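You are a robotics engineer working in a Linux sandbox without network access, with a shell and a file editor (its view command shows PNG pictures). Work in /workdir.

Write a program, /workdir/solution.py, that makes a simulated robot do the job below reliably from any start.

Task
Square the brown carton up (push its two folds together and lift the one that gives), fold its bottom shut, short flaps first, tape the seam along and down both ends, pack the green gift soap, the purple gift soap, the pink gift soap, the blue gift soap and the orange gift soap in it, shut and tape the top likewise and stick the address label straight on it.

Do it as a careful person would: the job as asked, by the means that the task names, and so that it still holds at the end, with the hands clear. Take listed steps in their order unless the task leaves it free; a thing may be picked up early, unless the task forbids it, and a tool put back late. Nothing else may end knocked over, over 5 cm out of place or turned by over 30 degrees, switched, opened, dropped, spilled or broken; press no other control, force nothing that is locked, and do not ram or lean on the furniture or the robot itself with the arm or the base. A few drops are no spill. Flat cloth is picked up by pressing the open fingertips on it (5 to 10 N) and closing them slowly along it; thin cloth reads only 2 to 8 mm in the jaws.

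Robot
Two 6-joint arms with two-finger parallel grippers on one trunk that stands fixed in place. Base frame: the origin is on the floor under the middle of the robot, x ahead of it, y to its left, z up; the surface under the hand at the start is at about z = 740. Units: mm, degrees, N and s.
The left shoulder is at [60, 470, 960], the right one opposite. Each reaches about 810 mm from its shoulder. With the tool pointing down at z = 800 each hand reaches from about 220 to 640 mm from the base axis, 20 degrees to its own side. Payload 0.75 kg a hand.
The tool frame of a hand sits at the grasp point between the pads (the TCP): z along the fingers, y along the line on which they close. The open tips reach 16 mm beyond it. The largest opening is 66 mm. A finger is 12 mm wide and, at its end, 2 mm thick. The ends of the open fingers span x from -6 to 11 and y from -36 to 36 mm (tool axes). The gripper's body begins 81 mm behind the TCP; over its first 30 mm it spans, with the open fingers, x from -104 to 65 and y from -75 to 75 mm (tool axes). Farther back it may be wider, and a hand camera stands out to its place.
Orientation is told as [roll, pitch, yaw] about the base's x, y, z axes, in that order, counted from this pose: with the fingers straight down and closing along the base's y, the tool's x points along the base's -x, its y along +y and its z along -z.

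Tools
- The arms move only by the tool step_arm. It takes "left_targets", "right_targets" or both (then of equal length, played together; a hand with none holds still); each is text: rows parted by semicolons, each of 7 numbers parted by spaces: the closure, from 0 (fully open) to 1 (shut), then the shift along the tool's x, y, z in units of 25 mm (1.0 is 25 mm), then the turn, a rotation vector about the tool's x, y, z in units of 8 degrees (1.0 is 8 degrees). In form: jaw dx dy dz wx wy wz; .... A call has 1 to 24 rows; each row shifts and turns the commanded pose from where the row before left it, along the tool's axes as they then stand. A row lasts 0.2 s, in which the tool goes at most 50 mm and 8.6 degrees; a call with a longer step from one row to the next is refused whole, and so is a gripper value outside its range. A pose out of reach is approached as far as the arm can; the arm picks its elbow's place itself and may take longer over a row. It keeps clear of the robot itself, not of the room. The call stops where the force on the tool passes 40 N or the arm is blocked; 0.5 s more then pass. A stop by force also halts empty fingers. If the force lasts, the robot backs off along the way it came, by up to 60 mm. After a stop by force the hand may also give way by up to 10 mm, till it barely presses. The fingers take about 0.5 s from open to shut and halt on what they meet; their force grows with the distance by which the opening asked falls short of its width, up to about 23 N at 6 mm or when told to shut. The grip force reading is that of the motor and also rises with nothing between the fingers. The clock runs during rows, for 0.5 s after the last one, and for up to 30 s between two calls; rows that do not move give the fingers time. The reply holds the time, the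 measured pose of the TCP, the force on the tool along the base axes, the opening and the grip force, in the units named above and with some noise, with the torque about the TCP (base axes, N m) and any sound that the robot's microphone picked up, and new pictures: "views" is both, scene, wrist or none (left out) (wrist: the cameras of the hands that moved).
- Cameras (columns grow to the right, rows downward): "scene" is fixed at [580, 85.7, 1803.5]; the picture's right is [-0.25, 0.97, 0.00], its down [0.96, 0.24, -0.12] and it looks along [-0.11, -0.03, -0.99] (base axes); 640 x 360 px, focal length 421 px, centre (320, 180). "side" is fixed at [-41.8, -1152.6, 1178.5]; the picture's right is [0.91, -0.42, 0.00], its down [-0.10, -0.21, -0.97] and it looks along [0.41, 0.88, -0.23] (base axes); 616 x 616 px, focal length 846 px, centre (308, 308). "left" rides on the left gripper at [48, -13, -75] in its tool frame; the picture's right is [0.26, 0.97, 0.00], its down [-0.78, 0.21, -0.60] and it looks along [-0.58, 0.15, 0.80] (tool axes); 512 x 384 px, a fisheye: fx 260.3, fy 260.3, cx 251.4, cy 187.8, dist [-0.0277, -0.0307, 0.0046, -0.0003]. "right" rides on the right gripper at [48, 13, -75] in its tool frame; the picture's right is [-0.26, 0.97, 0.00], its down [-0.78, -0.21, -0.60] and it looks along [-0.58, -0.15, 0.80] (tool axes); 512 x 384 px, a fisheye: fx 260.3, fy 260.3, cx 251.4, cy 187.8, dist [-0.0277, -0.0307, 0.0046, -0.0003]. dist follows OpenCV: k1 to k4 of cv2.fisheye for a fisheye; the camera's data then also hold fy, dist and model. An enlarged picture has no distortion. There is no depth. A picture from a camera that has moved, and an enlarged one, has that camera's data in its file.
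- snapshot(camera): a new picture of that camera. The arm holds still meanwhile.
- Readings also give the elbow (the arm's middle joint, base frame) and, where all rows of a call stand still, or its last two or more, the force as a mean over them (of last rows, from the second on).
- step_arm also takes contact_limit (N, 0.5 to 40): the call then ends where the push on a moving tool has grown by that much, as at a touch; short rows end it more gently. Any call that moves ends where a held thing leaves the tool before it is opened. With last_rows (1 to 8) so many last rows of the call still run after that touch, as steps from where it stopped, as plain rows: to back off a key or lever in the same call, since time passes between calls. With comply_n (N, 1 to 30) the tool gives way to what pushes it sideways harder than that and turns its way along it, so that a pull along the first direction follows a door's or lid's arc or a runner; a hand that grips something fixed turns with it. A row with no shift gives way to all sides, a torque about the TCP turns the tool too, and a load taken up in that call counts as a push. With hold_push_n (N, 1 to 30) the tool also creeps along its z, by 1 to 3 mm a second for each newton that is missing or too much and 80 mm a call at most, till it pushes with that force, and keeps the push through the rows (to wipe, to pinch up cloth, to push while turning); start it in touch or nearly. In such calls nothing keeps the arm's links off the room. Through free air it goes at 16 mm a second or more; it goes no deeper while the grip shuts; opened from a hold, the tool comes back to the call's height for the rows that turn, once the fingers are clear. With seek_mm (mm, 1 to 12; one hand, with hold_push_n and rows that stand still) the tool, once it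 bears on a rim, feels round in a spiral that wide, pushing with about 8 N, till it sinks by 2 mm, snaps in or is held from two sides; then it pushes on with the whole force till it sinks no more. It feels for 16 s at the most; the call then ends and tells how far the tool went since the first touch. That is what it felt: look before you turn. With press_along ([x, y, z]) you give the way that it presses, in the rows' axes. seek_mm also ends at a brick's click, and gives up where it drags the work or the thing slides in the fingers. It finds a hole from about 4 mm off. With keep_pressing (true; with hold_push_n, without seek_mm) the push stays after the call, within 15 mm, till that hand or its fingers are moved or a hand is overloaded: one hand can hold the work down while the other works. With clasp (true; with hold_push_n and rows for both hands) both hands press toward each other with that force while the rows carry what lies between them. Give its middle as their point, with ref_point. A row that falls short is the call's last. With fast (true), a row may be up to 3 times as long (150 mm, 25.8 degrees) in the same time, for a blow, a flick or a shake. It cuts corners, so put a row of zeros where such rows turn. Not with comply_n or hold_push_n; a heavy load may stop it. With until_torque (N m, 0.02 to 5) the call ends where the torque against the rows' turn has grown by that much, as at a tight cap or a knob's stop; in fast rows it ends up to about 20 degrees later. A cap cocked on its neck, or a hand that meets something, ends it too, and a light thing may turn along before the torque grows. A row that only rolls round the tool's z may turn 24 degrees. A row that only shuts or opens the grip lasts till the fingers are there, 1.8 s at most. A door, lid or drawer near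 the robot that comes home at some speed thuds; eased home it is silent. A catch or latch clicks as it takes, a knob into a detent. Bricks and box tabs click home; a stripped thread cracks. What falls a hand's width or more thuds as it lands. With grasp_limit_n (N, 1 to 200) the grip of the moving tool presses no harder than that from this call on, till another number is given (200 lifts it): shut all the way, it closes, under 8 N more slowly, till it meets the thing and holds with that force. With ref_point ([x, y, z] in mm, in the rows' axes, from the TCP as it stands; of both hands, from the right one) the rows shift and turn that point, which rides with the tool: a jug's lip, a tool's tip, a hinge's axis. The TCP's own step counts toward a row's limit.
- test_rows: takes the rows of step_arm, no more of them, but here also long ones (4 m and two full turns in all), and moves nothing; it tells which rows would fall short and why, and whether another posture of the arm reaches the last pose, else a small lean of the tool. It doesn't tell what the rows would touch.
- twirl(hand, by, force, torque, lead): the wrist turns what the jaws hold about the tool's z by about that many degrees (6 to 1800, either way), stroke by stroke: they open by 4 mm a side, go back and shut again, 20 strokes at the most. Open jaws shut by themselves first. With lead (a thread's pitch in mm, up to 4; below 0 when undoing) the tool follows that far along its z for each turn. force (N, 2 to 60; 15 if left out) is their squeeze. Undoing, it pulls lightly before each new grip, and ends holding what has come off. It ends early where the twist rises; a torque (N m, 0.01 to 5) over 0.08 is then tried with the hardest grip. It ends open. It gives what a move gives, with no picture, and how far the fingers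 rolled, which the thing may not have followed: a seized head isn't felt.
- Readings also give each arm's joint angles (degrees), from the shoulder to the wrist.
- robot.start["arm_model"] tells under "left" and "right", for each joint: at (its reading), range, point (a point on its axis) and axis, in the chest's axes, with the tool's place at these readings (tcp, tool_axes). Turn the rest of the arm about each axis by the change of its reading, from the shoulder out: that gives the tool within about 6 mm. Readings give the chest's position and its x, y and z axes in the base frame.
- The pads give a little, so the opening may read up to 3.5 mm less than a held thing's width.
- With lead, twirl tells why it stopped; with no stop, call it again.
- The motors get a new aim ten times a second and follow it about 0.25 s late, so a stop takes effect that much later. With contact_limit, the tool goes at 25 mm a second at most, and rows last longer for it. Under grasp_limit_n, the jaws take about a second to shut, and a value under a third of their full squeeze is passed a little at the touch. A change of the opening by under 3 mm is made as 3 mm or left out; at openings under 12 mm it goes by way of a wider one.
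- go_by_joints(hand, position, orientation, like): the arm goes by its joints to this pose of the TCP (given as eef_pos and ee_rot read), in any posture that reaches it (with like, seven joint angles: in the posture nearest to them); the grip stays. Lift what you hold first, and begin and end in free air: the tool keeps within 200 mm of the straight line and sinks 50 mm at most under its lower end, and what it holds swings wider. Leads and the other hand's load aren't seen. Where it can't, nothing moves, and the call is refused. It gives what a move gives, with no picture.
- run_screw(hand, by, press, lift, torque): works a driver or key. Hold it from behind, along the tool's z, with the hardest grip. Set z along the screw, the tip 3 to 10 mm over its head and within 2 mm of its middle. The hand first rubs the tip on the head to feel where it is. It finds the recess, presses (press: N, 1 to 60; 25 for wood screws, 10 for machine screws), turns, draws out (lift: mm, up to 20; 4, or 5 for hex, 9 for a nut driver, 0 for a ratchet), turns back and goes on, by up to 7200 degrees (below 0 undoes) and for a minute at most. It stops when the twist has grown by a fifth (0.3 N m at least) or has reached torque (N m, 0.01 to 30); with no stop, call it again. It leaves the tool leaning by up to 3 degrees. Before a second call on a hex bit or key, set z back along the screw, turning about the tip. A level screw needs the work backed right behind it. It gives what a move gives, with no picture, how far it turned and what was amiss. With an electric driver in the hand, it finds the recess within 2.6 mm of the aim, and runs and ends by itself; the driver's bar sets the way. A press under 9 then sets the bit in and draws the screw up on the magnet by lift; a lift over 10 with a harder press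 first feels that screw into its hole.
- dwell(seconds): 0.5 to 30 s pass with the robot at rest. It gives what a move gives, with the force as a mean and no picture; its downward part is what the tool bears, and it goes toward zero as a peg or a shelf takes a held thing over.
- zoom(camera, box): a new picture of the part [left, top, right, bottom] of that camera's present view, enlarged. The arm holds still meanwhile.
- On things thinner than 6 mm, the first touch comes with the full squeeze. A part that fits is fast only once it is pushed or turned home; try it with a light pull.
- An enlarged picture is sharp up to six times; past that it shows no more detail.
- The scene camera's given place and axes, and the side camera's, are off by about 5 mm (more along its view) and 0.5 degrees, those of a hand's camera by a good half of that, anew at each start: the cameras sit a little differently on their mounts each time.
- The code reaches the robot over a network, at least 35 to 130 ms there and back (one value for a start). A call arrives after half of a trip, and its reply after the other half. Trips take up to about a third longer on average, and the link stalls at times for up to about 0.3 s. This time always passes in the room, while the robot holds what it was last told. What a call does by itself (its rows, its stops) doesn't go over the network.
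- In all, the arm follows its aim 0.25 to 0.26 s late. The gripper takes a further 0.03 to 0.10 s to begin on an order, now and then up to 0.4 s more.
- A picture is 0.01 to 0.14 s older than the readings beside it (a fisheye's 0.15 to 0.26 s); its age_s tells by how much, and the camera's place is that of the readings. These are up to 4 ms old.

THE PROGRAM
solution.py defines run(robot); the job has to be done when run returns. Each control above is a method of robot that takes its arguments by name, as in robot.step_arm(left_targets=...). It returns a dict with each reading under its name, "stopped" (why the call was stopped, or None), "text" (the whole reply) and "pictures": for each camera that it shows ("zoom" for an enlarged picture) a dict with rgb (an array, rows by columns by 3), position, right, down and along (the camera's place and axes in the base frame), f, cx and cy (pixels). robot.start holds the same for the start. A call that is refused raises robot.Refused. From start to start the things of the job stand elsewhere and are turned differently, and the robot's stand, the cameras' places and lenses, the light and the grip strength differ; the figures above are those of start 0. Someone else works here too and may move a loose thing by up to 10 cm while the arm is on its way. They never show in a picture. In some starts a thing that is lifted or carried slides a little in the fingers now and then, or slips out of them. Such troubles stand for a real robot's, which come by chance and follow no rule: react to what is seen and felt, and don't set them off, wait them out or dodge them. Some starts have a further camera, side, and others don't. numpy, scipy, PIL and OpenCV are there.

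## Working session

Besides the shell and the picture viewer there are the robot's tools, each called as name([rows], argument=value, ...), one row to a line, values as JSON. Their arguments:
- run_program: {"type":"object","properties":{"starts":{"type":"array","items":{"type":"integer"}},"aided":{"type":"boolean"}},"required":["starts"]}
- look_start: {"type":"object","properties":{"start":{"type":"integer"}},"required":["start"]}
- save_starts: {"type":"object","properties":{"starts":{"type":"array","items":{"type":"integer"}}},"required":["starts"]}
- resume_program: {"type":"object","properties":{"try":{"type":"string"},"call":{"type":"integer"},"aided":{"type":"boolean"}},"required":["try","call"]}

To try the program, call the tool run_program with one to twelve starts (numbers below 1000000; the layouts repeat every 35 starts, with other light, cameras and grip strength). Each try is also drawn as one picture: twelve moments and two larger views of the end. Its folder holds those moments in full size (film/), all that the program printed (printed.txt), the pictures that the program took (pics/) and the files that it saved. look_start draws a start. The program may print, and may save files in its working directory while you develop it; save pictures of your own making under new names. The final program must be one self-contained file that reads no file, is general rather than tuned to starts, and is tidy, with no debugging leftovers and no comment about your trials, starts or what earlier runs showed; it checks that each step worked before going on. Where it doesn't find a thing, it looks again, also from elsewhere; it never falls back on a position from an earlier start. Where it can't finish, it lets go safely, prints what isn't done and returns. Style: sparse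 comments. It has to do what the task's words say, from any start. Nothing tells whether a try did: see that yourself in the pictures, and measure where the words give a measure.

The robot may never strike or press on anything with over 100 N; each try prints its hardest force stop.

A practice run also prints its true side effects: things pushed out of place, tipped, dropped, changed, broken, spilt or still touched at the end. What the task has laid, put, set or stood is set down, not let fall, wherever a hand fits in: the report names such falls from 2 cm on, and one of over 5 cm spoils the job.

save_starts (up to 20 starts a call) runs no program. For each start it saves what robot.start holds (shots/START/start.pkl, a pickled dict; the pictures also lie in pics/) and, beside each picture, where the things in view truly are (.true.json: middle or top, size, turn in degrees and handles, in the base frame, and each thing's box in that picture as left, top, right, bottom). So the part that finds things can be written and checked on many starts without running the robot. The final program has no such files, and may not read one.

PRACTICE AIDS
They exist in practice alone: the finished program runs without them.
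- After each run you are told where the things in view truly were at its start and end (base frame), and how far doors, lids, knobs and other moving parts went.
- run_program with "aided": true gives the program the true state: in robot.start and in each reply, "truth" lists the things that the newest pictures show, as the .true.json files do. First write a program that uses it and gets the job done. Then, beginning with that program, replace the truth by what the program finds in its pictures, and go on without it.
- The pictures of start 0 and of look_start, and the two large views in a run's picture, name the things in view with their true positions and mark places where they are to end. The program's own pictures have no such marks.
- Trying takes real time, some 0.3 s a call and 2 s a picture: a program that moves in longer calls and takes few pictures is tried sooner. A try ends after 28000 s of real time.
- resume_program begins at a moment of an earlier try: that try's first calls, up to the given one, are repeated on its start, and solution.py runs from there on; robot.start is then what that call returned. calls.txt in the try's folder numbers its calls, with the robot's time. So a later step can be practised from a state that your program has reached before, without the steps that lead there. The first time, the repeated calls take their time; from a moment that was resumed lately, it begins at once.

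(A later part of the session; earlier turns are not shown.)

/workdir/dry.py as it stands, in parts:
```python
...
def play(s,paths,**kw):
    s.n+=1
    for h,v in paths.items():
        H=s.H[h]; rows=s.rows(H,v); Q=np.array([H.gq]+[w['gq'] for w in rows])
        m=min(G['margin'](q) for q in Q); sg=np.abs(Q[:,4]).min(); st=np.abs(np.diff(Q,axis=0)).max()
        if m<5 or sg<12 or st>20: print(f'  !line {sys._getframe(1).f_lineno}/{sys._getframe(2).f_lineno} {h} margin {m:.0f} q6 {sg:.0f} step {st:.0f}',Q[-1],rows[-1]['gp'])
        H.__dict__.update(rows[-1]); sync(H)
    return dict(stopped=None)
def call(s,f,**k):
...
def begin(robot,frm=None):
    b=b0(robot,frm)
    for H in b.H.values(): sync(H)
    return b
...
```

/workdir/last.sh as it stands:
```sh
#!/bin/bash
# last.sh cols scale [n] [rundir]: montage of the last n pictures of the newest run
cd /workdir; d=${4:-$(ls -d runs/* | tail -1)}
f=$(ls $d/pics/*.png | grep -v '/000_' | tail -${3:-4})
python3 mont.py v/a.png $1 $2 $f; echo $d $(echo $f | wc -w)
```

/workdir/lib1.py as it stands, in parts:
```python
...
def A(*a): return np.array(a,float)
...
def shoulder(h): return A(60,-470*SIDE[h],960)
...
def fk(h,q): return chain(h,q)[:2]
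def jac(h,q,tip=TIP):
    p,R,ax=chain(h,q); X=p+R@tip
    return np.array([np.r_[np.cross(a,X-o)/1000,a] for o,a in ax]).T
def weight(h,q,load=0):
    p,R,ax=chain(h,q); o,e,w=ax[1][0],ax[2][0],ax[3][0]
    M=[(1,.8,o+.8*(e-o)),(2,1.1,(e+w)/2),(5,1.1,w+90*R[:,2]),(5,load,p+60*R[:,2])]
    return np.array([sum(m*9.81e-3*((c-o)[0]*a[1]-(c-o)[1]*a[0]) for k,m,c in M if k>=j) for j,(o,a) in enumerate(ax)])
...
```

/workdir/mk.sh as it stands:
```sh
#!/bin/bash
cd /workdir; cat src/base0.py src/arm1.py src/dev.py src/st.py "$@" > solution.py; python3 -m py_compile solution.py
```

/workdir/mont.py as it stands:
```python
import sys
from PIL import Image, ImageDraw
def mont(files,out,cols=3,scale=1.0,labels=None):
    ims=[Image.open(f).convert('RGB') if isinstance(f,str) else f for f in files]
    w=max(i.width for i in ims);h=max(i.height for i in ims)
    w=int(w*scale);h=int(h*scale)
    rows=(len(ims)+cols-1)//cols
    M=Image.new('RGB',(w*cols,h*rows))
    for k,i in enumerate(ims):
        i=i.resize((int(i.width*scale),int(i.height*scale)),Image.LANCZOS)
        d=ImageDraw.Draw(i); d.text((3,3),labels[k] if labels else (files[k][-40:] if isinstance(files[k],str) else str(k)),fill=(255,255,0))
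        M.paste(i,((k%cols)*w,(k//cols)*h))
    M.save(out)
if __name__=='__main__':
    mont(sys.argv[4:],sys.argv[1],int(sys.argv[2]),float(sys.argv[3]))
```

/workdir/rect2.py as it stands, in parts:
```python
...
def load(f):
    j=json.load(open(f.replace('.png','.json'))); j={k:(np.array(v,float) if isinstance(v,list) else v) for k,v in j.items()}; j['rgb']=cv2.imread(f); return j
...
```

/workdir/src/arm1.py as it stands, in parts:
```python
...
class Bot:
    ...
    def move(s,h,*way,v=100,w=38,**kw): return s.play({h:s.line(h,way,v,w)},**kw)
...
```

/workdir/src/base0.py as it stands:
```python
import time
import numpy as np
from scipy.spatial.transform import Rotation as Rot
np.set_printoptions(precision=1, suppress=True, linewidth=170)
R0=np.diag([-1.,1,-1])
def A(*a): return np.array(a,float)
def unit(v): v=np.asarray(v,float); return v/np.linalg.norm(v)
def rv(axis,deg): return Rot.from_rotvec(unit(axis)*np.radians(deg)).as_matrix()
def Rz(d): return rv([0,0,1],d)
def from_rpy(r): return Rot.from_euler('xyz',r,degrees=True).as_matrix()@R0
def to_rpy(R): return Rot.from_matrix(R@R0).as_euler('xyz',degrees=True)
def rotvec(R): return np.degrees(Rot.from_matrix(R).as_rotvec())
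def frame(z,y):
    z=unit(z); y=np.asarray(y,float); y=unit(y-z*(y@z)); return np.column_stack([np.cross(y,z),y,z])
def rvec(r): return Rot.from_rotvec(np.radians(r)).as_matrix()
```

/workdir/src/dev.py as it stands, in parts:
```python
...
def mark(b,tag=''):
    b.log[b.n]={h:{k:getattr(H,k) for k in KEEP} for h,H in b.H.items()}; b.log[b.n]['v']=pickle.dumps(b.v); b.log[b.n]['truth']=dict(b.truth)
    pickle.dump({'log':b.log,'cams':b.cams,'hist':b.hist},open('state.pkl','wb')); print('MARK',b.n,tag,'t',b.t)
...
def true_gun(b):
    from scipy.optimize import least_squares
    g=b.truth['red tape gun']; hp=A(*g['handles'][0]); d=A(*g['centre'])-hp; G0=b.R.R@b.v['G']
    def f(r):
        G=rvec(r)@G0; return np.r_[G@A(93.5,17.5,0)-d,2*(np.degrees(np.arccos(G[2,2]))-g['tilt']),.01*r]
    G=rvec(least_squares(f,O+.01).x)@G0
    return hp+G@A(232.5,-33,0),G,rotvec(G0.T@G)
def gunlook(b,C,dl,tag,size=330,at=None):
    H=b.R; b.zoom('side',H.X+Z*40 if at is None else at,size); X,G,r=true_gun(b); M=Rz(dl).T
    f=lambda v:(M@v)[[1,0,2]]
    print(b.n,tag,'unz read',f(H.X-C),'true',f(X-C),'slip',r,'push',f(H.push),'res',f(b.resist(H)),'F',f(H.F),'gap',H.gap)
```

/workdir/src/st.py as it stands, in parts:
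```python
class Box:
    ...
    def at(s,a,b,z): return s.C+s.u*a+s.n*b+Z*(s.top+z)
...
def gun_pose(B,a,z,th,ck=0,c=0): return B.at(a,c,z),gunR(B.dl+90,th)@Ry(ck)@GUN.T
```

resume_program(try="065_start20", call=270, aided=true)

```text
start 20: the program ran to its end; ended at 381 s after 18 calls; force stops 0; side effects: tape gun is still touched; parcel back bottom is still touched; parcel front bottom is still touched; picture: runs/066_start20/film.png
truly, at the start (base frame, mm): brown carton middle [478.0, 74.0, 742.0], turned -85.0 degrees; green gift soap middle [615.0, 306.0, 764.0], turned 100.0 degrees; brown carton inside top [438.0, 70.0, 818.0], turned -85.0 degrees; purple gift soap middle [602.0, 415.0, 764.0], turned 93.0 degrees; pink gift soap middle [531.0, 296.0, 764.0], turned 95.0 degrees; blue gift soap middle [517.0, 405.0, 764.0], turned 102.0 degrees; orange gift soap middle [440.0, 340.0, 764.0], turned 99.0 degrees; address label middle [372.0, -438.0, 824.0], turned -89.0 degrees; brown carton back bottom flap middle [408.0, -83.0, 751.0], turned to 0.0 degrees (shut 90.0, open 0.0); brown carton right bottom flap middle [415.0, -118.0, 744.0], turned to -0.0 degrees (shut 90.0, open 0.0); brown carton front bottom flap middle [394.0, 66.0, 742.0], turned to 0.0 degrees (shut 90.0, open 0.0); brown carton back wall middle [491.0, -76.0, 751.0], turned to 178.0 degrees (shut 90.0, open 0.0); brown carton left bottom flap middle [395.0, 101.0, 748.0], turned to 0.0 degrees (shut 90.0, open 0.0); brown carton right wall middle [495.0, -111.0, 744.0], turned to 2.0 degrees (shut 90.0, open 0.0); soap board middle [524.0, 351.0, 744.0], turned 97.0 degrees; brown carton left wall middle [474.0, 109.0, 748.0], turned to 2.0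 degrees (shut 90.0, open 0.0)
truly, at the end (base frame, mm): brown carton middle [428.0, -32.0, 861.0], turned 138.0 degrees; green gift soap middle [615.0, 306.0, 764.0], turned 100.0 degrees; brown carton inside top [377.0, -89.0, 901.0], turned 138.0 degrees; purple gift soap middle [602.0, 415.0, 764.0], turned 93.0 degrees; pink gift soap middle [531.0, 296.0, 764.0], turned 95.0 degrees; blue gift soap middle [517.0, 405.0, 764.0], turned 102.0 degrees; orange gift soap middle [440.0, 340.0, 764.0], turned 99.0 degrees; address label middle [371.0, -439.0, 824.0], turned -89.0 degrees; brown carton right bottom flap middle [319.0, -39.0, 903.0], turned to 90.3 degrees (shut 90.0, open 0.0); brown carton right wall middle [292.0, -12.0, 861.0], turned to 87.4 degrees (shut 90.0, open 0.0); red tape gun middle [379.0, -130.0, 1054.0], turned -129.0 degrees; brown carton front bottom flap middle [403.0, -60.0, 907.0], turned to 90.4 degrees (shut 90.0, open 0.0); brown carton back bottom flap middle [346.0, -113.0, 907.0], turned to 89.5 degrees (shut 90.0, open 0.0); brown carton back wall middle [321.0, -142.0, 861.0], turned to 92.6 degrees (shut 90.0, open 0.0); brown carton right top flap middle [292.0, -12.0, 781.0], turned to -0.0 degrees (shut 90.0, open 0.0); brown carton left bottom flap middle [430.0, -135.0, 900.0], turned to 94.2 degrees (shut 90.0, open 0.0)
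truly, parts that move: brown carton back bottom flap turns from 90 (shut) to 0 (open) degrees: 0 at the start, -4 to 90.3 on the way, 89.5 at the end; brown carton right bottom flap turns from 90 (shut) to 0 (open) degrees: -0 at the start, -0 to 143.6 on the way, 90.3 at the end; brown carton front bottom flap turns from 90 (shut) to 0 (open) degrees: 0 at the start, -5 to 90.4 on the way, 90.4 at the end; brown carton back wall turns from 90 (shut) to 0 (open) degrees: 178 at the start, 89.8 to 178 on the way, 92.6 at the end; brown carton left bottom flap turns from 90 (shut) to 0 (open) degrees: 0 at the start, 0 to 157.7 on the way, 94.2 at the end; brown carton right wall turns from 90 (shut) to 0 (open) degrees: 2 at the start, 2 to 90.2 on the way, 87.4 at the end; brown carton left wall turns from 90 (shut) to 0 (open) degrees: 2 at the start, 2 to 90.2 on the way, 88.5 at the end; brown carton back top flap turns from 90 (shut) to 0 (open) degrees: 0.1 at the start, -0.1 to 3.8 on the way, 2 at the end
274 near unz read [-161.6    1.4  -41. ] true [-163.4    1.3  -50.6] slip [-4.8 -0.6  3.2] push [0. 0. 0.] res [ 0.4 -0.2 -0.4] F [-0.  -0.4 -8.5] gap 21.7
279 wall unz read [-120.3    4.1  -25.4] true [-126.1    1.1  -40.2] slip [-6.3 -1.4  5.1] push [ 4. -0.  0.] res [ 0.7 -1.5 -0.6] F [-20.9  15.3  -3.6] gap 21.8
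MARK 279  t 368.6
281 -15 unz read [-117.7    5.3    3. ] true [-125.3    9.4  -12. ] slip [-2.6 -0.   5.7] push [4. 0. 0.] res [ 1.2 -4.3  0.5] F [  8.7 -11.4  -8.9] gap 22.0
NOTE 282 heard: rip
283 edge unz read [-124.5  -12.7    0.1] true [-134.   -11.1  -13.6] slip [-3.8 -0.1  5.5] push [-0.  0. -5.] res [ 0.2 -0.   4.9] F [-18.5  17.1   0.1] gap 21.8
285 top unz read [-100.1  -22.1   -2.1] true [-124.7  -17.3  -13.6] slip [-2.8  0.6  9.1] push [ 0.  0. -7.] res [ 6.7 -2.2  1.6] F [-15.7  13.7   1.1] gap 22.8
NOTE 286 heard: snap
287 top unz read [44.3 -7.  14.2] true [  40.2 -111.4   21. ] slip [ -7.6 -29.2   0.5] push [ 0.  0. -7.] res [-0.5  0.7  4.9] F [-1.5 10.5  0.6] gap 22.1
#288 carton rw=87 bw=93 lb=94 rb=90 fb=90 bb=90 rt=-0 C[428.0, -32.0, 861.0] y138 t90
MARK 288  t 381.0
```

```bash
cd /workdir && ./last.sh 3 0.65 6; grep -i -h -o "[^.]*\(rip\|snap\)[^.]*" runs/066_start20/calls.txt | head
```

```text
runs/066_start20 6
```

View /workdir/v/a.png

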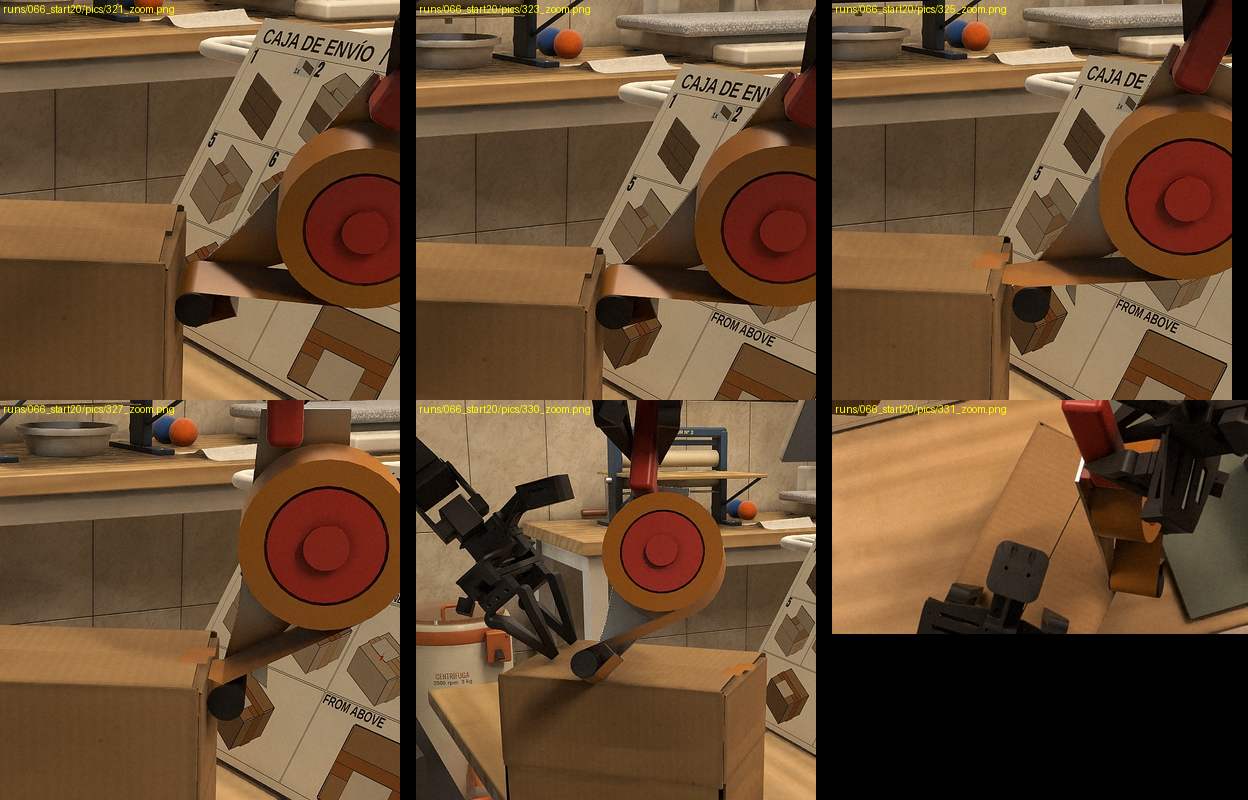

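```bash
cd /workdir && python3 - <<'E'
s=open('src/dev.py').read()
s=s.replace("'slip',r,","'tilt %.0f cock %.0f'%(np.degrees(np.arctan2(-f(G[:,0])[0],-G[2,0])),np.degrees(np.arcsin(f(G[:,0])[1]))),")
open('src/dev.py','w').write(s)
E
cat > src/e2.py <<'E'
def run(robot):
    b=begin(robot,('066_start20',279)); H=b.R; B=Box(*b.v['B']); u,n=B.u,B.n; ck=8
    d=A(0,0,-12)-u*4
    def look(tag,size=260): gunlook(b,B.at(0,0,0),B.dl,tag,size); return true_gun(b)[0]-H.X
    def P(a,z,th,F=O): X,R=gun_pose(B,a,z,th,ck); return X-d,R,None,F
    for th in (-40,-44,-48,-52,-56):
        b.move('right',P(-140,-40,th+4),P(-140,-48,th),v=40); b.move('right',P(-125,-48,th,u*4),v=20)
        r=b.move('right',P(-125,-22,th,u*4),v=20); look(th); mark(b)
        if 'rip' in r['text']: break
E
./mk.sh src/e2.py; sed -i "s|return dict(stopped=None)|return dict(stopped=None,text='')|" dry.py; python3 dry.py 2>&1 | tail -4; rm -f v/a.png
```

```text
  File "/workdir/solution.py", line 106, in rows
    assert q is not None,('unreachable',H.name,X,to_rpy(R))
           ^^^^^^^^^^^^^
AssertionError: ('unreachable', 'right', array([ 509.1, -157.4,  881. ]), array([ 60.3, -24.8,  18.9]))
```

resume_program(try="066_start20", call=279, aided=true)

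```text
start 20: the program crashed; ended at 385 s after 16 calls; force stops 6, the hardest at 40 N; side effects: tape gun is still touched; parcel back bottom is still touched; parcel front bottom is still touched; picture: runs/067_start20/film.png
truly, at the start (base frame, mm): brown carton middle [478.0, 74.0, 742.0], turned -85.0 degrees; green gift soap middle [615.0, 306.0, 764.0], turned 100.0 degrees; brown carton inside top [438.0, 70.0, 818.0], turned -85.0 degrees; purple gift soap middle [602.0, 415.0, 764.0], turned 93.0 degrees; pink gift soap middle [531.0, 296.0, 764.0], turned 95.0 degrees; blue gift soap middle [517.0, 405.0, 764.0], turned 102.0 degrees; orange gift soap middle [440.0, 340.0, 764.0], turned 99.0 degrees; address label middle [372.0, -438.0, 824.0], turned -89.0 degrees; brown carton back bottom flap middle [408.0, -83.0, 751.0], turned to 0.0 degrees (shut 90.0, open 0.0); brown carton right bottom flap middle [415.0, -118.0, 744.0], turned to -0.0 degrees (shut 90.0, open 0.0); brown carton front bottom flap middle [394.0, 66.0, 742.0], turned to 0.0 degrees (shut 90.0, open 0.0); brown carton back wall middle [491.0, -76.0, 751.0], turned to 178.0 degrees (shut 90.0, open 0.0); brown carton left bottom flap middle [395.0, 101.0, 748.0], turned to 0.0 degrees (shut 90.0, open 0.0); brown carton right wall middle [495.0, -111.0, 744.0], turned to 2.0 degrees (shut 90.0, open 0.0); soap board middle [524.0, 351.0, 744.0], turned 97.0 degrees; brown carton left wall middle [474.0, 109.0, 748.0], turned to 2.0 degrees (shut 90.0, open 0.0)
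truly, at the end (base frame, mm): brown carton middle [443.0, -19.0, 861.0], turned 146.0 degrees; green gift soap middle [615.0, 306.0, 764.0], turned 100.0 degrees; brown carton inside top [400.0, -82.0, 901.0], turned 146.0 degrees; purple gift soap middle [602.0, 415.0, 764.0], turned 93.0 degrees; pink gift soap middle [531.0, 296.0, 764.0], turned 95.0 degrees; blue gift soap middle [517.0, 405.0, 764.0], turned 102.0 degrees; orange gift soap middle [440.0, 340.0, 764.0], turned 99.0 degrees; address label middle [371.0, -439.0, 824.0], turned -89.0 degrees; brown carton right bottom flap middle [336.0, -41.0, 904.0], turned to 89.6 degrees (shut 90.0, open 0.0); brown carton right wall middle [305.0, -19.0, 861.0], turned to 87.4 degrees (shut 90.0, open 0.0); red tape gun middle [609.0, -241.0, 901.0], turned 135.0 degrees; brown carton front bottom flap middle [422.0, -50.0, 915.0], turned to 78.4 degrees (shut 90.0, open 0.0); brown carton back bottom flap middle [373.0, -111.0, 911.0], turned to 84.3 degrees (shut 90.0, open 0.0); brown carton back wall middle [352.0, -143.0, 861.0], turned to 92.6 degrees (shut 90.0, open 0.0); brown carton right top flap middle [305.0, -18.0, 782.0], turned to -0.0 degrees (shut 90.0, open 0.0); brown carton left bottom flap middle [460.0, -120.0, 900.0], turned to 94.3 degrees (shut 90.0, open 0.0)
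truly, parts that move: brown carton back bottom flap turns from 90 (shut) to 0 (open) degrees: 0 at the start, 0 to 89.4 on the way, 84.3 at the end; brown carton right bottom flap turns from 90 (shut) to 0 (open) degrees: -0 at the start, -0 to 90 on the way, 89.6 at the end; brown carton front bottom flap turns from 90 (shut) to 0 (open) degrees: 0 at the start, 0 to 90.3 on the way, 78.4 at the end; brown carton back wall turns from 90 (shut) to 0 (open) degrees: 178 at the start, 91.5 to 178 on the way, 92.6 at the end; brown carton left bottom flap turns from 90 (shut) to 0 (open) degrees: 0 at the start, 0 to 94.3 on the way, 94.3 at the end; brown carton right wall turns from 90 (shut) to 0 (open) degrees: 2 at the start, 2 to 88.5 on the way, 87.4 at the end; brown carton left wall turns from 90 (shut) to 0 (open) degrees: 2 at the start, 2 to 2 on the way, 2 at the end; brown carton right top flap turns from 90 (shut) to 0 (open) degrees: -0 at the start, -0 to -0 on the way, -0 at the end
 stopped in row 3 (right hand): the force on the tool passed its limit at 40 N (the readings are from after the stop); the commanded pose is now the measured one
STOP 286 stopped in row 4 (right hand): the force on the tool passed its limit at 40 N (the readings are from after the stop); the commanded pose is now the measured one
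287 -44 unz read [-122.6   -0.2  -50.8] true [-128.     1.8  -68.8] tilt -40 cock 7 push [0. 0. 0.] res [0. 0. 0.] F [-6.4  5.3 -1.1] gap 22.0
MARK 287  t 377.5
STOP 289 stopped in row 4 (right hand): the force on the tool passed its limit at 40 N (the readings are from after the stop); the commanded pose is now the measured one
STOP 290 stopped in row 3 (right hand): the force on the tool passed its limit at 40 N (the readings are from after the stop); the commanded pose is now the measured one
291 -48 unz read [-124.4    2.   -31. ] true [-130.1    4.8  -50.5] tilt -42 cock 8 push [0. 0. 0.] res [0. 0. 0.] F [-5.1  3.9 -1.4] gap 22.0
MARK 291  t 381.6
STOP 293 stopped in row 3 (right hand): the force on the tool passed its limit at 40 N (the readings are from after the stop); the commanded pose is now the measured one
STOP 294 stopped in row 3 (right hand): the force on the tool passed its limit at 40 N (the readings are from after the stop); the commanded pose is now the measured one
295 -52 unz read [-126.5    0.8  -46.3] true [-130.4    4.   -66.4] tilt -47 cock 7 push [0. 0. 0.] res [0. 0. 0.] F [-8.4  5.4 -2.6] gap 22.0
MARK 295  t 385.2
Traceback (most recent call last):
  File "solution.py", line 327, in run
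    b.move('right',P(-140,-40,th+4),P(-140,-48,th),v=40); b.move('right',P(-125,-48,th,u*4),v=20)
    ~~~~~~^^^^^^^^^^^^^^^^^^^^^^^^^^^^^^^^^^^^^^^^^^^^^^
  File "solution.py", line 149, in move
    def move(s,h,*way,v=100,w=38,**kw): return s.play({h:s.line(h,way,v,w)},**kw)
                                               ~~~~~~^^^^^^^^^^^^^^^^^^^^^^^^^^^^
  File "solution.py", line 117, in play
    paths={h:s.rows(s.H[h],v) for h,v in paths.items()}
             ~~~~~~^^^^^^^^^^
  File "solution.py", line 106, in rows
    assert q is not None,('unreachable',H.name,X,to_rpy(R))
           ^^^^^^^^^^^^^
AssertionError: ('unreachable', 'right', array([ 509.1, -157.4,  881. ]), array([ 60.3, -24.8,  18.9]))
```

```bash
cd /workdir && ./last.sh 3 0.65 3
```

```text
runs/067_start20 3
```

View /workdir/v/a.png

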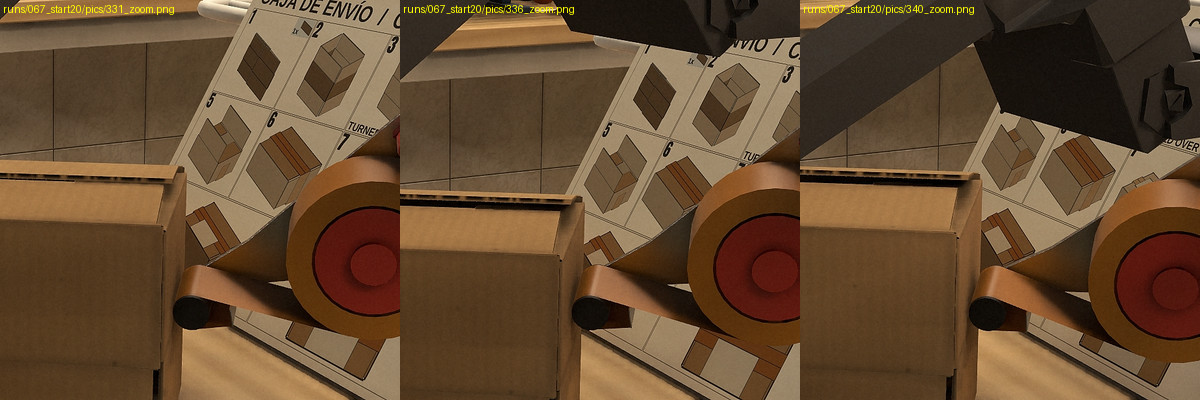

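```bash
cd /workdir && cat > t6.py <<'E'
from lib1 import *
import pickle,glob
rows=[]
for r in ['065','066','061','059','054','048']:
    for f in glob.glob(f'runs/{r}_*/state.pkl'):
        for e in pickle.load(open(f,'rb'))['hist']:
            J=jac(e['h'],e['q'],O); tau=J.T@np.r_[e['F'],e['T']]; g=weight(e['h'],e['q'])
            p,R=fk(e['h'],e['q']); D=np.linalg.norm(p-199.7*R[:,2]-shoulder(e['h']))
            rows.append(np.r_[D,np.linalg.norm(e['F']),tau,e['lean'][1:3],g[1:3]])
a=np.array(rows); np.set_printoptions(precision=2)
for j in (1,2):
    for s in (1,-1):
        m=a[:,7+j]*s>.99; print(j,s,m.sum(),np.percentile(a[m,2+j],[5,25,50,75,95]))
for lo in range(300,610,30):
    m=(a[:,0]>=lo)&(a[:,0]<lo+30)
    if m.any(): print(lo,m.sum(),np.percentile(a[m,1],[50,90,100]))
E
python3 t6.py; head -c 600 runs/067_start20/printed.txt
```

```text
1 1 232 [-6.65 -4.26 -2.04 -0.69  1.12]
1 -1 83 [-1.35  0.    1.4   2.96  4.75]
2 1 196 [-6.14 -3.77 -2.7  -1.61  0.05]
2 -1 123 [-2.03  1.47  2.76  3.67  4.57]
300 8 [ 6.61  9.9  10.14]
330 12 [ 8.81 12.1  12.54]
360 21 [11.36 15.22 17.28]
390 36 [11.94 16.03 18.68]
420 25 [10.1  15.55 18.49]
450 69 [ 9.07 14.72 19.54]
480 34 [13.88 17.87 18.14]
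510 40 [12.73 18.56 22.41]
540 33 [17.28 23.45 26.16]
570 32 [16.75 28.59 31.32]
283 -40 unz read [-117.5    3.2   -3. ] true [-126.7    4.1  -22. ] tilt -33 cock 8 push [4. 0. 0.] res [ 1.2 -4.2  0.9] F [-0.7 -3.1 -8.7] gap 22.1
MARK 283  t 373.3
STOP 285 stopped in row 3 (right hand): the force on the tool passed its limit at 40 N (the readings are from after the stop); the commanded pose is now the measured one
STOP 286 stopped in row 4 (right hand): the force on the tool passed its limit at 40 N (the readings are from after the stop); the commanded pose is now the measured one
287 -44 unz read [-122.6   -0.2  -50.8] true [-128.     1.8  -68.8] tilt -40 cock 7 push [0. 
```

```bash
cd /workdir
cat > src/e2.py <<'E'
def run(robot):
    b=begin(robot,('066_start20',279)); H=b.R; B=Box(*b.v['B']); u,n=B.u,B.n; ck=19
    d=A(0,0,-16)-u*5
    def look(tag,size=260): gunlook(b,B.at(0,0,0),B.dl,tag,size); return true_gun(b)[0]-H.X
    def P(a,z,th,F=O): X,R=gun_pose(B,a,z,th,ck); return X-d,R,None,F
    b.move('right',(H.gX-u*14,None,None,O))
    for th in (-45,-50,-55,-60):
        b.move('right',P(-140,-40,th+5),P(-140,-48,th),v=40); b.move('right',P(-130,-48,th,u*4),v=20)
        r=b.move('right',P(-130,-25,th,u*4),v=20); look(th); print(H.q); mark(b)
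        if 'rip' in r['text']: break
E
./mk.sh src/e2.py; python3 dry.py 2>&1 | tail -5; rm -f v/a.png
```

```text
[  0.   34.1  70.6  67.6  77.2 -49.6]
[ -1.   38.3  67.5  69.6  79.9 -47.3]
[ -1.9  42.4  64.5  71.6  82.5 -44.9]
[ -2.6  46.5  61.6  73.7  84.8 -42.4]
dry ok
```

resume_program(try="066_start20", call=279, aided=true)

```text
start 20: the program ran to its end; ended at 388 s after 17 calls; force stops 0; side effects: tape gun is still touched; parcel back bottom is still touched; parcel front bottom is still touched; picture: runs/068_start20/film.png
truly, at the start (base frame, mm): brown carton middle [478.0, 74.0, 742.0], turned -85.0 degrees; green gift soap middle [615.0, 306.0, 764.0], turned 100.0 degrees; brown carton inside top [438.0, 70.0, 818.0], turned -85.0 degrees; purple gift soap middle [602.0, 415.0, 764.0], turned 93.0 degrees; pink gift soap middle [531.0, 296.0, 764.0], turned 95.0 degrees; blue gift soap middle [517.0, 405.0, 764.0], turned 102.0 degrees; orange gift soap middle [440.0, 340.0, 764.0], turned 99.0 degrees; address label middle [372.0, -438.0, 824.0], turned -89.0 degrees; brown carton back bottom flap middle [408.0, -83.0, 751.0], turned to 0.0 degrees (shut 90.0, open 0.0); brown carton right bottom flap middle [415.0, -118.0, 744.0], turned to -0.0 degrees (shut 90.0, open 0.0); brown carton front bottom flap middle [394.0, 66.0, 742.0], turned to 0.0 degrees (shut 90.0, open 0.0); brown carton back wall middle [491.0, -76.0, 751.0], turned to 178.0 degrees (shut 90.0, open 0.0); brown carton left bottom flap middle [395.0, 101.0, 748.0], turned to 0.0 degrees (shut 90.0, open 0.0); brown carton right wall middle [495.0, -111.0, 744.0], turned to 2.0 degrees (shut 90.0, open 0.0); soap board middle [524.0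, 351.0, 744.0], turned 97.0 degrees; brown carton left wall middle [474.0, 109.0, 748.0], turned to 2.0 degrees (shut 90.0, open 0.0)
truly, at the end (base frame, mm): brown carton middle [441.0, -16.0, 862.0], turned 146.0 degrees; green gift soap middle [615.0, 306.0, 764.0], turned 100.0 degrees; brown carton inside top [398.0, -80.0, 901.0], turned 146.0 degrees; purple gift soap middle [602.0, 415.0, 764.0], turned 93.0 degrees; pink gift soap middle [531.0, 296.0, 764.0], turned 95.0 degrees; blue gift soap middle [517.0, 405.0, 764.0], turned 102.0 degrees; orange gift soap middle [440.0, 340.0, 764.0], turned 99.0 degrees; address label middle [371.0, -439.0, 824.0], turned -89.0 degrees; brown carton right bottom flap middle [335.0, -39.0, 903.0], turned to 90.1 degrees (shut 90.0, open 0.0); brown carton right wall middle [304.0, -16.0, 861.0], turned to 88.2 degrees (shut 90.0, open 0.0); red tape gun middle [591.0, -264.0, 916.0], turned 121.0 degrees; brown carton front bottom flap middle [420.0, -48.0, 907.0], turned to 90.3 degrees (shut 90.0, open 0.0); brown carton back bottom flap middle [373.0, -110.0, 907.0], turned to 89.5 degrees (shut 90.0, open 0.0); brown carton right top flap middle [304.0, -16.0, 781.0], turned to -0.0 degrees (shut 90.0, open 0.0); brown carton back wall middle [352.0, -141.0, 862.0], turned to 91.8 degrees (shut 90.0, open 0.0); brown carton left bottom flap middle [458.0, -119.0, 900.0], turned to 94.3 degrees (shut 90.0, open 0.0)
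truly, parts that move: brown carton back bottom flap turns from 90 (shut) to 0 (open) degrees: 0 at the start, 0 to 89.5 on the way, 89.5 at the end; brown carton right bottom flap turns from 90 (shut) to 0 (open) degrees: -0 at the start, -0 to 90.1 on the way, 90.1 at the end; brown carton front bottom flap turns from 90 (shut) to 0 (open) degrees: 0 at the start, 0 to 90.3 on the way, 90.3 at the end; brown carton back wall turns from 90 (shut) to 0 (open) degrees: 178 at the start, 91.6 to 178 on the way, 91.8 at the end; brown carton left bottom flap turns from 90 (shut) to 0 (open) degrees: 0 at the start, 0 to 94.3 on the way, 94.3 at the end; brown carton right wall turns from 90 (shut) to 0 (open) degrees: 2 at the start, 2 to 88.4 on the way, 88.2 at the end; brown carton left wall turns from 90 (shut) to 0 (open) degrees: 2 at the start, 2 to 2 on the way, 2 at the end; brown carton right top flap turns from 90 (shut) to 0 (open) degrees: -0 at the start, -0 to -0 on the way, -0 at the end
284 -45 unz read [-123.9    2.1   -8.7] true [-128.2    3.   -27.7] tilt -38 cock 19 push [4. 0. 0.] res [ 1.4 -4.8  2.6] F [ -7.4   2.8 -11.7] gap 22.0
[  0.1  34.2  70.9  68.4  77.2 -51.3]
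MARK 284  t 374.0
288 -50 unz read [-124.    -0.9  -10.4] true [-128.4    3.3  -29.8] tilt -43 cock 19 push [4. 0. 0.] res [ 1.2 -3.6  2.3] F [ -7.6   2.9 -11.5] gap 22.1
[ -1.   38.3  67.6  69.9  80.3 -48.9]
MARK 288  t 378.5
292 -55 unz read [-125.6   -2.2  -10.9] true [-129.     3.8  -30.8] tilt -47 cock 19 push [4. 0. 0.] res [ 1.2 -3.1  2.3] F [-7.6  2.1 -9.6] gap 22.3
[ -1.9  42.5  64.2  71.6  83.  -46.7]
MARK 292  t 383.3
296 -60 unz read [-127.    -2.6  -13.4] true [-129.3    4.1  -34.8] tilt -52 cock 19 push [4. 0. 0.] res [ 1.7 -3.5  2.7] F [ -8.8   3.2 -12.6] gap 22.3
[ -2.7  46.6  61.4  73.6  85.1 -44.4]
MARK 296  t 387.9
```

```bash
cd /workdir && ./last.sh 3 0.65 3
```

```text
runs/068_start20 3
```

View /workdir/v/a.png

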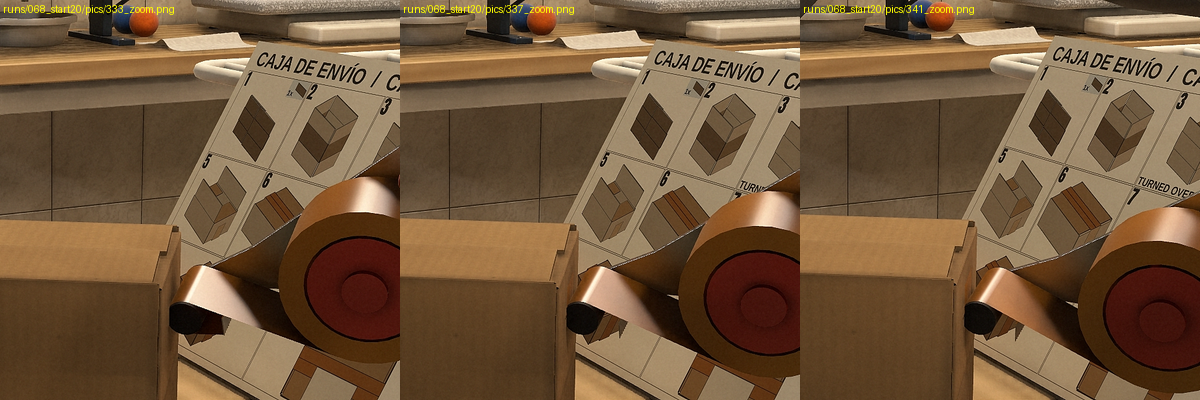

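```bash
cd /workdir && for r in 053 054 055 056 057; do echo "== $r"; sed -n '/^def run/,$p' runs/${r}_start20/solution.py | tail -n +3 | cut -c1-200; cut -c1-130 runs/${r}_start20/printed.txt; done
```

```text
== 053
    C=A(403,-22,740); dl=6; u=Rz(dl)@A(0,1,0); n=Rz(dl)@A(1,0,0)
    b.zoom('side',H.X+Z*100,400); print(b.truth['red tape gun']); G=H.R@Gt; print(G*100,H.X,H.p)
{'name': 'red tape gun', 'centre': [426.0, -222.0, 1092.0], 'size': [307.0, 125.0, 58.0], 'yaw': -90.0, 'tilt': 90, 'foot_top_z': 
[[  -0.1   10.   -99.5]
 [   0.   -99.5  -10. ]
 [-100.    -0.     0.1]] [ 417.6 -171.1  948.6] [ 421.1 -203.9 1147.6]
== 054
    C=A(403,-22,740); dl=6; u=Rz(dl)@A(0,1,0); n=Rz(dl)@A(1,0,0)
    def look(tag): gunlook(b,C,dl,tag,280,C-u*60+Z*200)
    def P(a,z): return C+u*a+Z*z
    def R(th): return gunR(dl+90,th)@Gt.T
    b.move('left',(None,None,None,A(0,0,-15)))
    b.go('right',(P(-105,195),R(10))); look('before')
    b.move('right',(P(-105,181),None,None,-Z*4),v=20); b.grip('right',1); look('press'); mark(b)
    for a in (-90,-75,-60,-40):
        b.move('right',(P(a,181),),v=20); look(a)
    b.carton(); mark(b)
316 before unz read [-104.6   -1.2  193.7] true [-110.    -1.2  198.7] slip [-3.2 -0.1  2. ] push [0. 0. 0.] res [-0.2 -0.6  1.6] 
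319 press unz read [-100.6   -6.1  178.6] true [-105.4   -7.2  183.6] slip [-4.  -0.3  1.8] push [ 0.  0. -4.] res [0.  0.1 3. ] F
MARK 319  t 434.2
NOTE 320 heard: rip
321 -90 unz read [-88.8  -3.8 178.4] true [-95.5  -2.1 182.7] slip [-1.5  0.2  2.4] push [ 0.  0. -4.] res [ 0.1 -0.6  3.9] F [-9.
NOTE 322 heard: rip
323 -75 unz read [-74.2  -4.  178.5] true [-81.3  -2.6 182.7] slip [-1.4  0.1  2.3] push [ 0.  0. -4.] res [ 0.2 -0.3  3.1] F [-10
325 -60 unz read [-59.1  -4.1 178.5] true [-65.3  -3.  182.7] slip [-1.3  0.   2.2] push [ 0.  0. -4.] res [-0.2 -0.8  3.6] F [-10
NOTE 326 heard: rip
327 -40 unz read [-38.   -5.4 178.5] true [-44.1  -3.8 182.7] slip [-1.4  0.2  2.3] push [ 0.  0. -4.] res [-0.5 -0.7  3.1] F [-13
#327 carton lw=87 bw=93 lb=91 rb=92 fb=90 bb=90 lt=0 C[327.0, -28.0, 861.0] y-84 t90
MARK 327  t 440.4
== 055
    C=A(403,-22,740); dl=6; u=Rz(dl)@A(0,1,0); n=Rz(dl)@A(1,0,0)
    def look(tag): gunlook(b,C,dl,tag,280,C-u*100+Z*180)
    def P(a,z): return C+u*a+Z*z+n*4
    def R(th): return gunR(dl+90,th)@Gt.T
    b.move('left',(None,None,None,A(0,0,-17)))
    b.go('right',(P(-145,195),R(-5)),(P(-145,115),)); b.carton(); mark(b)
    b.move('right',(P(-120,115),None,None,u*4),v=20); b.grip('right',1); look('press')
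    for z in (128,138,148,158,168):
        b.move('right',(P(-120,z),),v=20); look(z)
    b.carton(); mark(b)
#315 carton lw=87 bw=93 lb=91 rb=92 fb=90 bb=89 lt=0 C[327.0, -28.0, 861.0] y-84 t90
MARK 315  t 431.8
318 press unz read [-113.    -1.3  113.4] true [-127.1   -5.6  112.5] slip [-7.1 -0.7  4.5] push [4. 0. 0.] res [-0.4  0.6  4.9] F
320 128 unz read [-110.5   -3.4  124.4] true [-124.9   -0.4  123.5] slip [0.2 0.2 4.8] push [4. 0. 0.] res [-1.5 -0.3  7.3] F [  0
322 138 unz read [-110.2   -2.9  133.2] true [-128.1   -2.3  131.1] slip [-3.1  0.   5.6] push [4. 0. 0.] res [-2.3 -1.5  8. ] F [
324 148 unz read [-110.2   -4.   143.8] true [-127.6   -3.4  142.1] slip [-3.3 -0.1  5.5] push [4. 0. 0.] res [-2.4 -1.3  5.1] F [
326 158 unz read [-110.1   -4.1  155.1] true [-127.6   -3.4  153.1] slip [-3.2 -0.1  5.5] push [4. 0. 0.] res [-1.8 -0.4  4.6] F [
328 168 unz read [-109.2   -6.4  163.6] true [-126.1   -2.   162.1] slip [1.  0.4 5.4] push [4. 0. 0.] res [-1.3  0.3  6.5] F [ -0
#328 carton lw=87 bw=93 lb=91 rb=92 fb=90 bb=89 lt=0 C[327.0, -27.0, 862.0] y-84 t90
MARK 328  t 441.8
== 056
    C=A(403,-22,740); dl=6; u=Rz(dl)@A(0,1,0); n=Rz(dl)@A(1,0,0)
    def look(tag): gunlook(b,C,dl,tag,280,C-u*120+Z*160)
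    def P(a,z): return C+u*a+Z*z+n*2
    def R(th): return gunR(dl+90,th)@Gt.T
    for th in (-20,-30,-40,-50,-60,-70,-80): print(th,ik_all('right',P(-125,125)-R(th)@H.tip,R(th)))
    b.move('right',(P(-175,115),),(P(-175,250),))
    b.swing('right',P(-175,250),R(-55)); print(H.q)
    b.go('right',(P(-150,115),)); look('near'); mark(b)
    b.move('right',(P(-120,115),None,None,u*4),v=20); b.grip('right',1); look('press')
    for z in (125,135,145):
        b.move('right',(P(-120,z),),v=20); look(z)
    b.carton(); mark(b)
-20 [array([  35.6,  -12. ,  121.1,  -24.1,   22.8, -121.9]), array([ 35.6, -12. , 121.1, 155.9, -22.8,  58.1])]
-30 [array([  25.9,  -13.7,  128.9,   21.4,   11.4, -164.2]), array([  25.9,  -13.7,  128.9, -158.6,  -11.4,   15.8])]
-40 [array([ 16.2, -11.8, 135.5,  92.8,  17.6, 126.4]), array([ 16.2, -11.8, 135.5, -87.2, -17.6, -53.6])]
-50 [array([  7.6,  -5.8, 140.3, 113.4,  33.2, 106.4]), array([  7.6,  -5.8, 140.3, -66.6, -33.2, -73.6])]
-60 [array([  0.9,   4.1, 143. , 120.7,  49.5,  98.2]), array([  0.9,   4.1, 143. , -59.3, -49.5, -81.8])]
-70 [array([ -3.6,  16.9, 143.2, 123.8,  64.9,  93.4]), array([ -3.6,  16.9, 143.2, -56.2, -64.9, -86.6])]
-80 [array([ -5.7,  30.9, 140.9, 124.9,  78.7,  90.9]), array([ -5.7,  30.9, 140.9, -55.1, -78.7, -89.1])]
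[ -7.5 -16.6 128.6  78.6  46.9 144.1]
321 near unz read [-149.9    0.5  114.5] true [-150.8   -8.7  105.5] slip [-2.6 -1.9  2.5] push [0. 0. 0.] res [ 0.6  0.2 -0. ] F 
MARK 321  t 442.6
324 press unz read [-123.8    1.7  113. ] true [-128.1   -9.2   96.8] slip [-3.5 -2.5  4.8] push [4. 0. 0.] res [ 0.  -2.2  2.9] F
326 125 unz read [-122.1    0.9  119.6] true [-129.    -9.8  101. ] slip [-3.1 -2.5  5.7] push [4. 0. 0.] res [-5.9 -8.   9.1] F [
328 135 unz read [-121.9   -1.1  129.6] true [-129.   -11.2  109.4] slip [-3.1 -2.4  6.2] push [4. 0. 0.] res [-4.6 -6.5  7.6] F [
330 145 unz read [-121.8   -0.7  139.3] true [-129.   -11.2  118.4] slip [-3.2 -2.5  6.3] push [4. 0. 0.] res [-5.5 -8.1  8.5] F [
#330 carton lw=87 bw=93 lb=91 rb=92 fb=90 bb=89 lt=0 C[327.0, -28.0, 862.0] y-84 t90
MARK 330  t 450.0
== 057
    C=A(403,-22,740); dl=6; u=Rz(dl)@A(0,1,0); n=Rz(dl)@A(1,0,0)
    def look(tag): gunlook(b,C,dl,tag,220,C-u*120+Z*160)
    def P(a,z): return C+u*a+Z*z+n*10
    def R(th): return gunR(dl+90,th)@Gt.T
    for z in (155,165,175,183,191,199):
        b.move('right',(P(-120,z),),v=20); look(z)
    b.carton(); mark(b)
332 155 unz read [-121.1    7.1  149.1] true [-129.    -5.5  128.6] slip [-3.7 -3.1  6.1] push [4. 0. 0.] res [-6.3 -8.5  8.8] F [
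334 165 unz read [-119.7    6.6  160.7] true [-128.9   -6.5  138.6] slip [-3.7 -3.1  6.7] push [4. 0. 0.] res [-7.1 -9.7  9. ] F [
336 175 unz read [-119.8    5.8  170.5] true [-127.9   -6.4  148.6] slip [-3.5 -3.1  6.5] push [4. 0. 0.] res [ -7.4 -10.2   9.3] 
NOTE 337 heard: rip
338 183 unz read [-119.4    6.7  179.4] true [-128.9   -3.3  156.7] slip [-2.3 -2.7  7. ] push [4. 0. 0.] res [-6.6 -9.2  7.9] F [
340 191 unz read [-119.1    5.8  187.6] true [-128.2   -8.8  165.9] slip [-4.2 -3.8  6.6] push [4. 0. 0.] res [-6.7 -9.2  7.9] F [
NOTE 341 heard: rip
342 199 unz read [-112.6    5.6  204.4] true [-121.1   -8.6  181. ] slip [-3.8 -3.6  6.9] push [4. 0. 0.] res [-3.7 -2.9  1.7] F [
#342 carton lw=88 bw=92 lb=91 rb=92 fb=90 bb=89 lt=0 C[327.0, -27.0, 862.0] y-84 t90
MARK 342  t 457.6
```

```bash
cd /workdir && ./last.sh 3 0.65 6 runs/057_start20
```

```text
runs/057_start20 6
```

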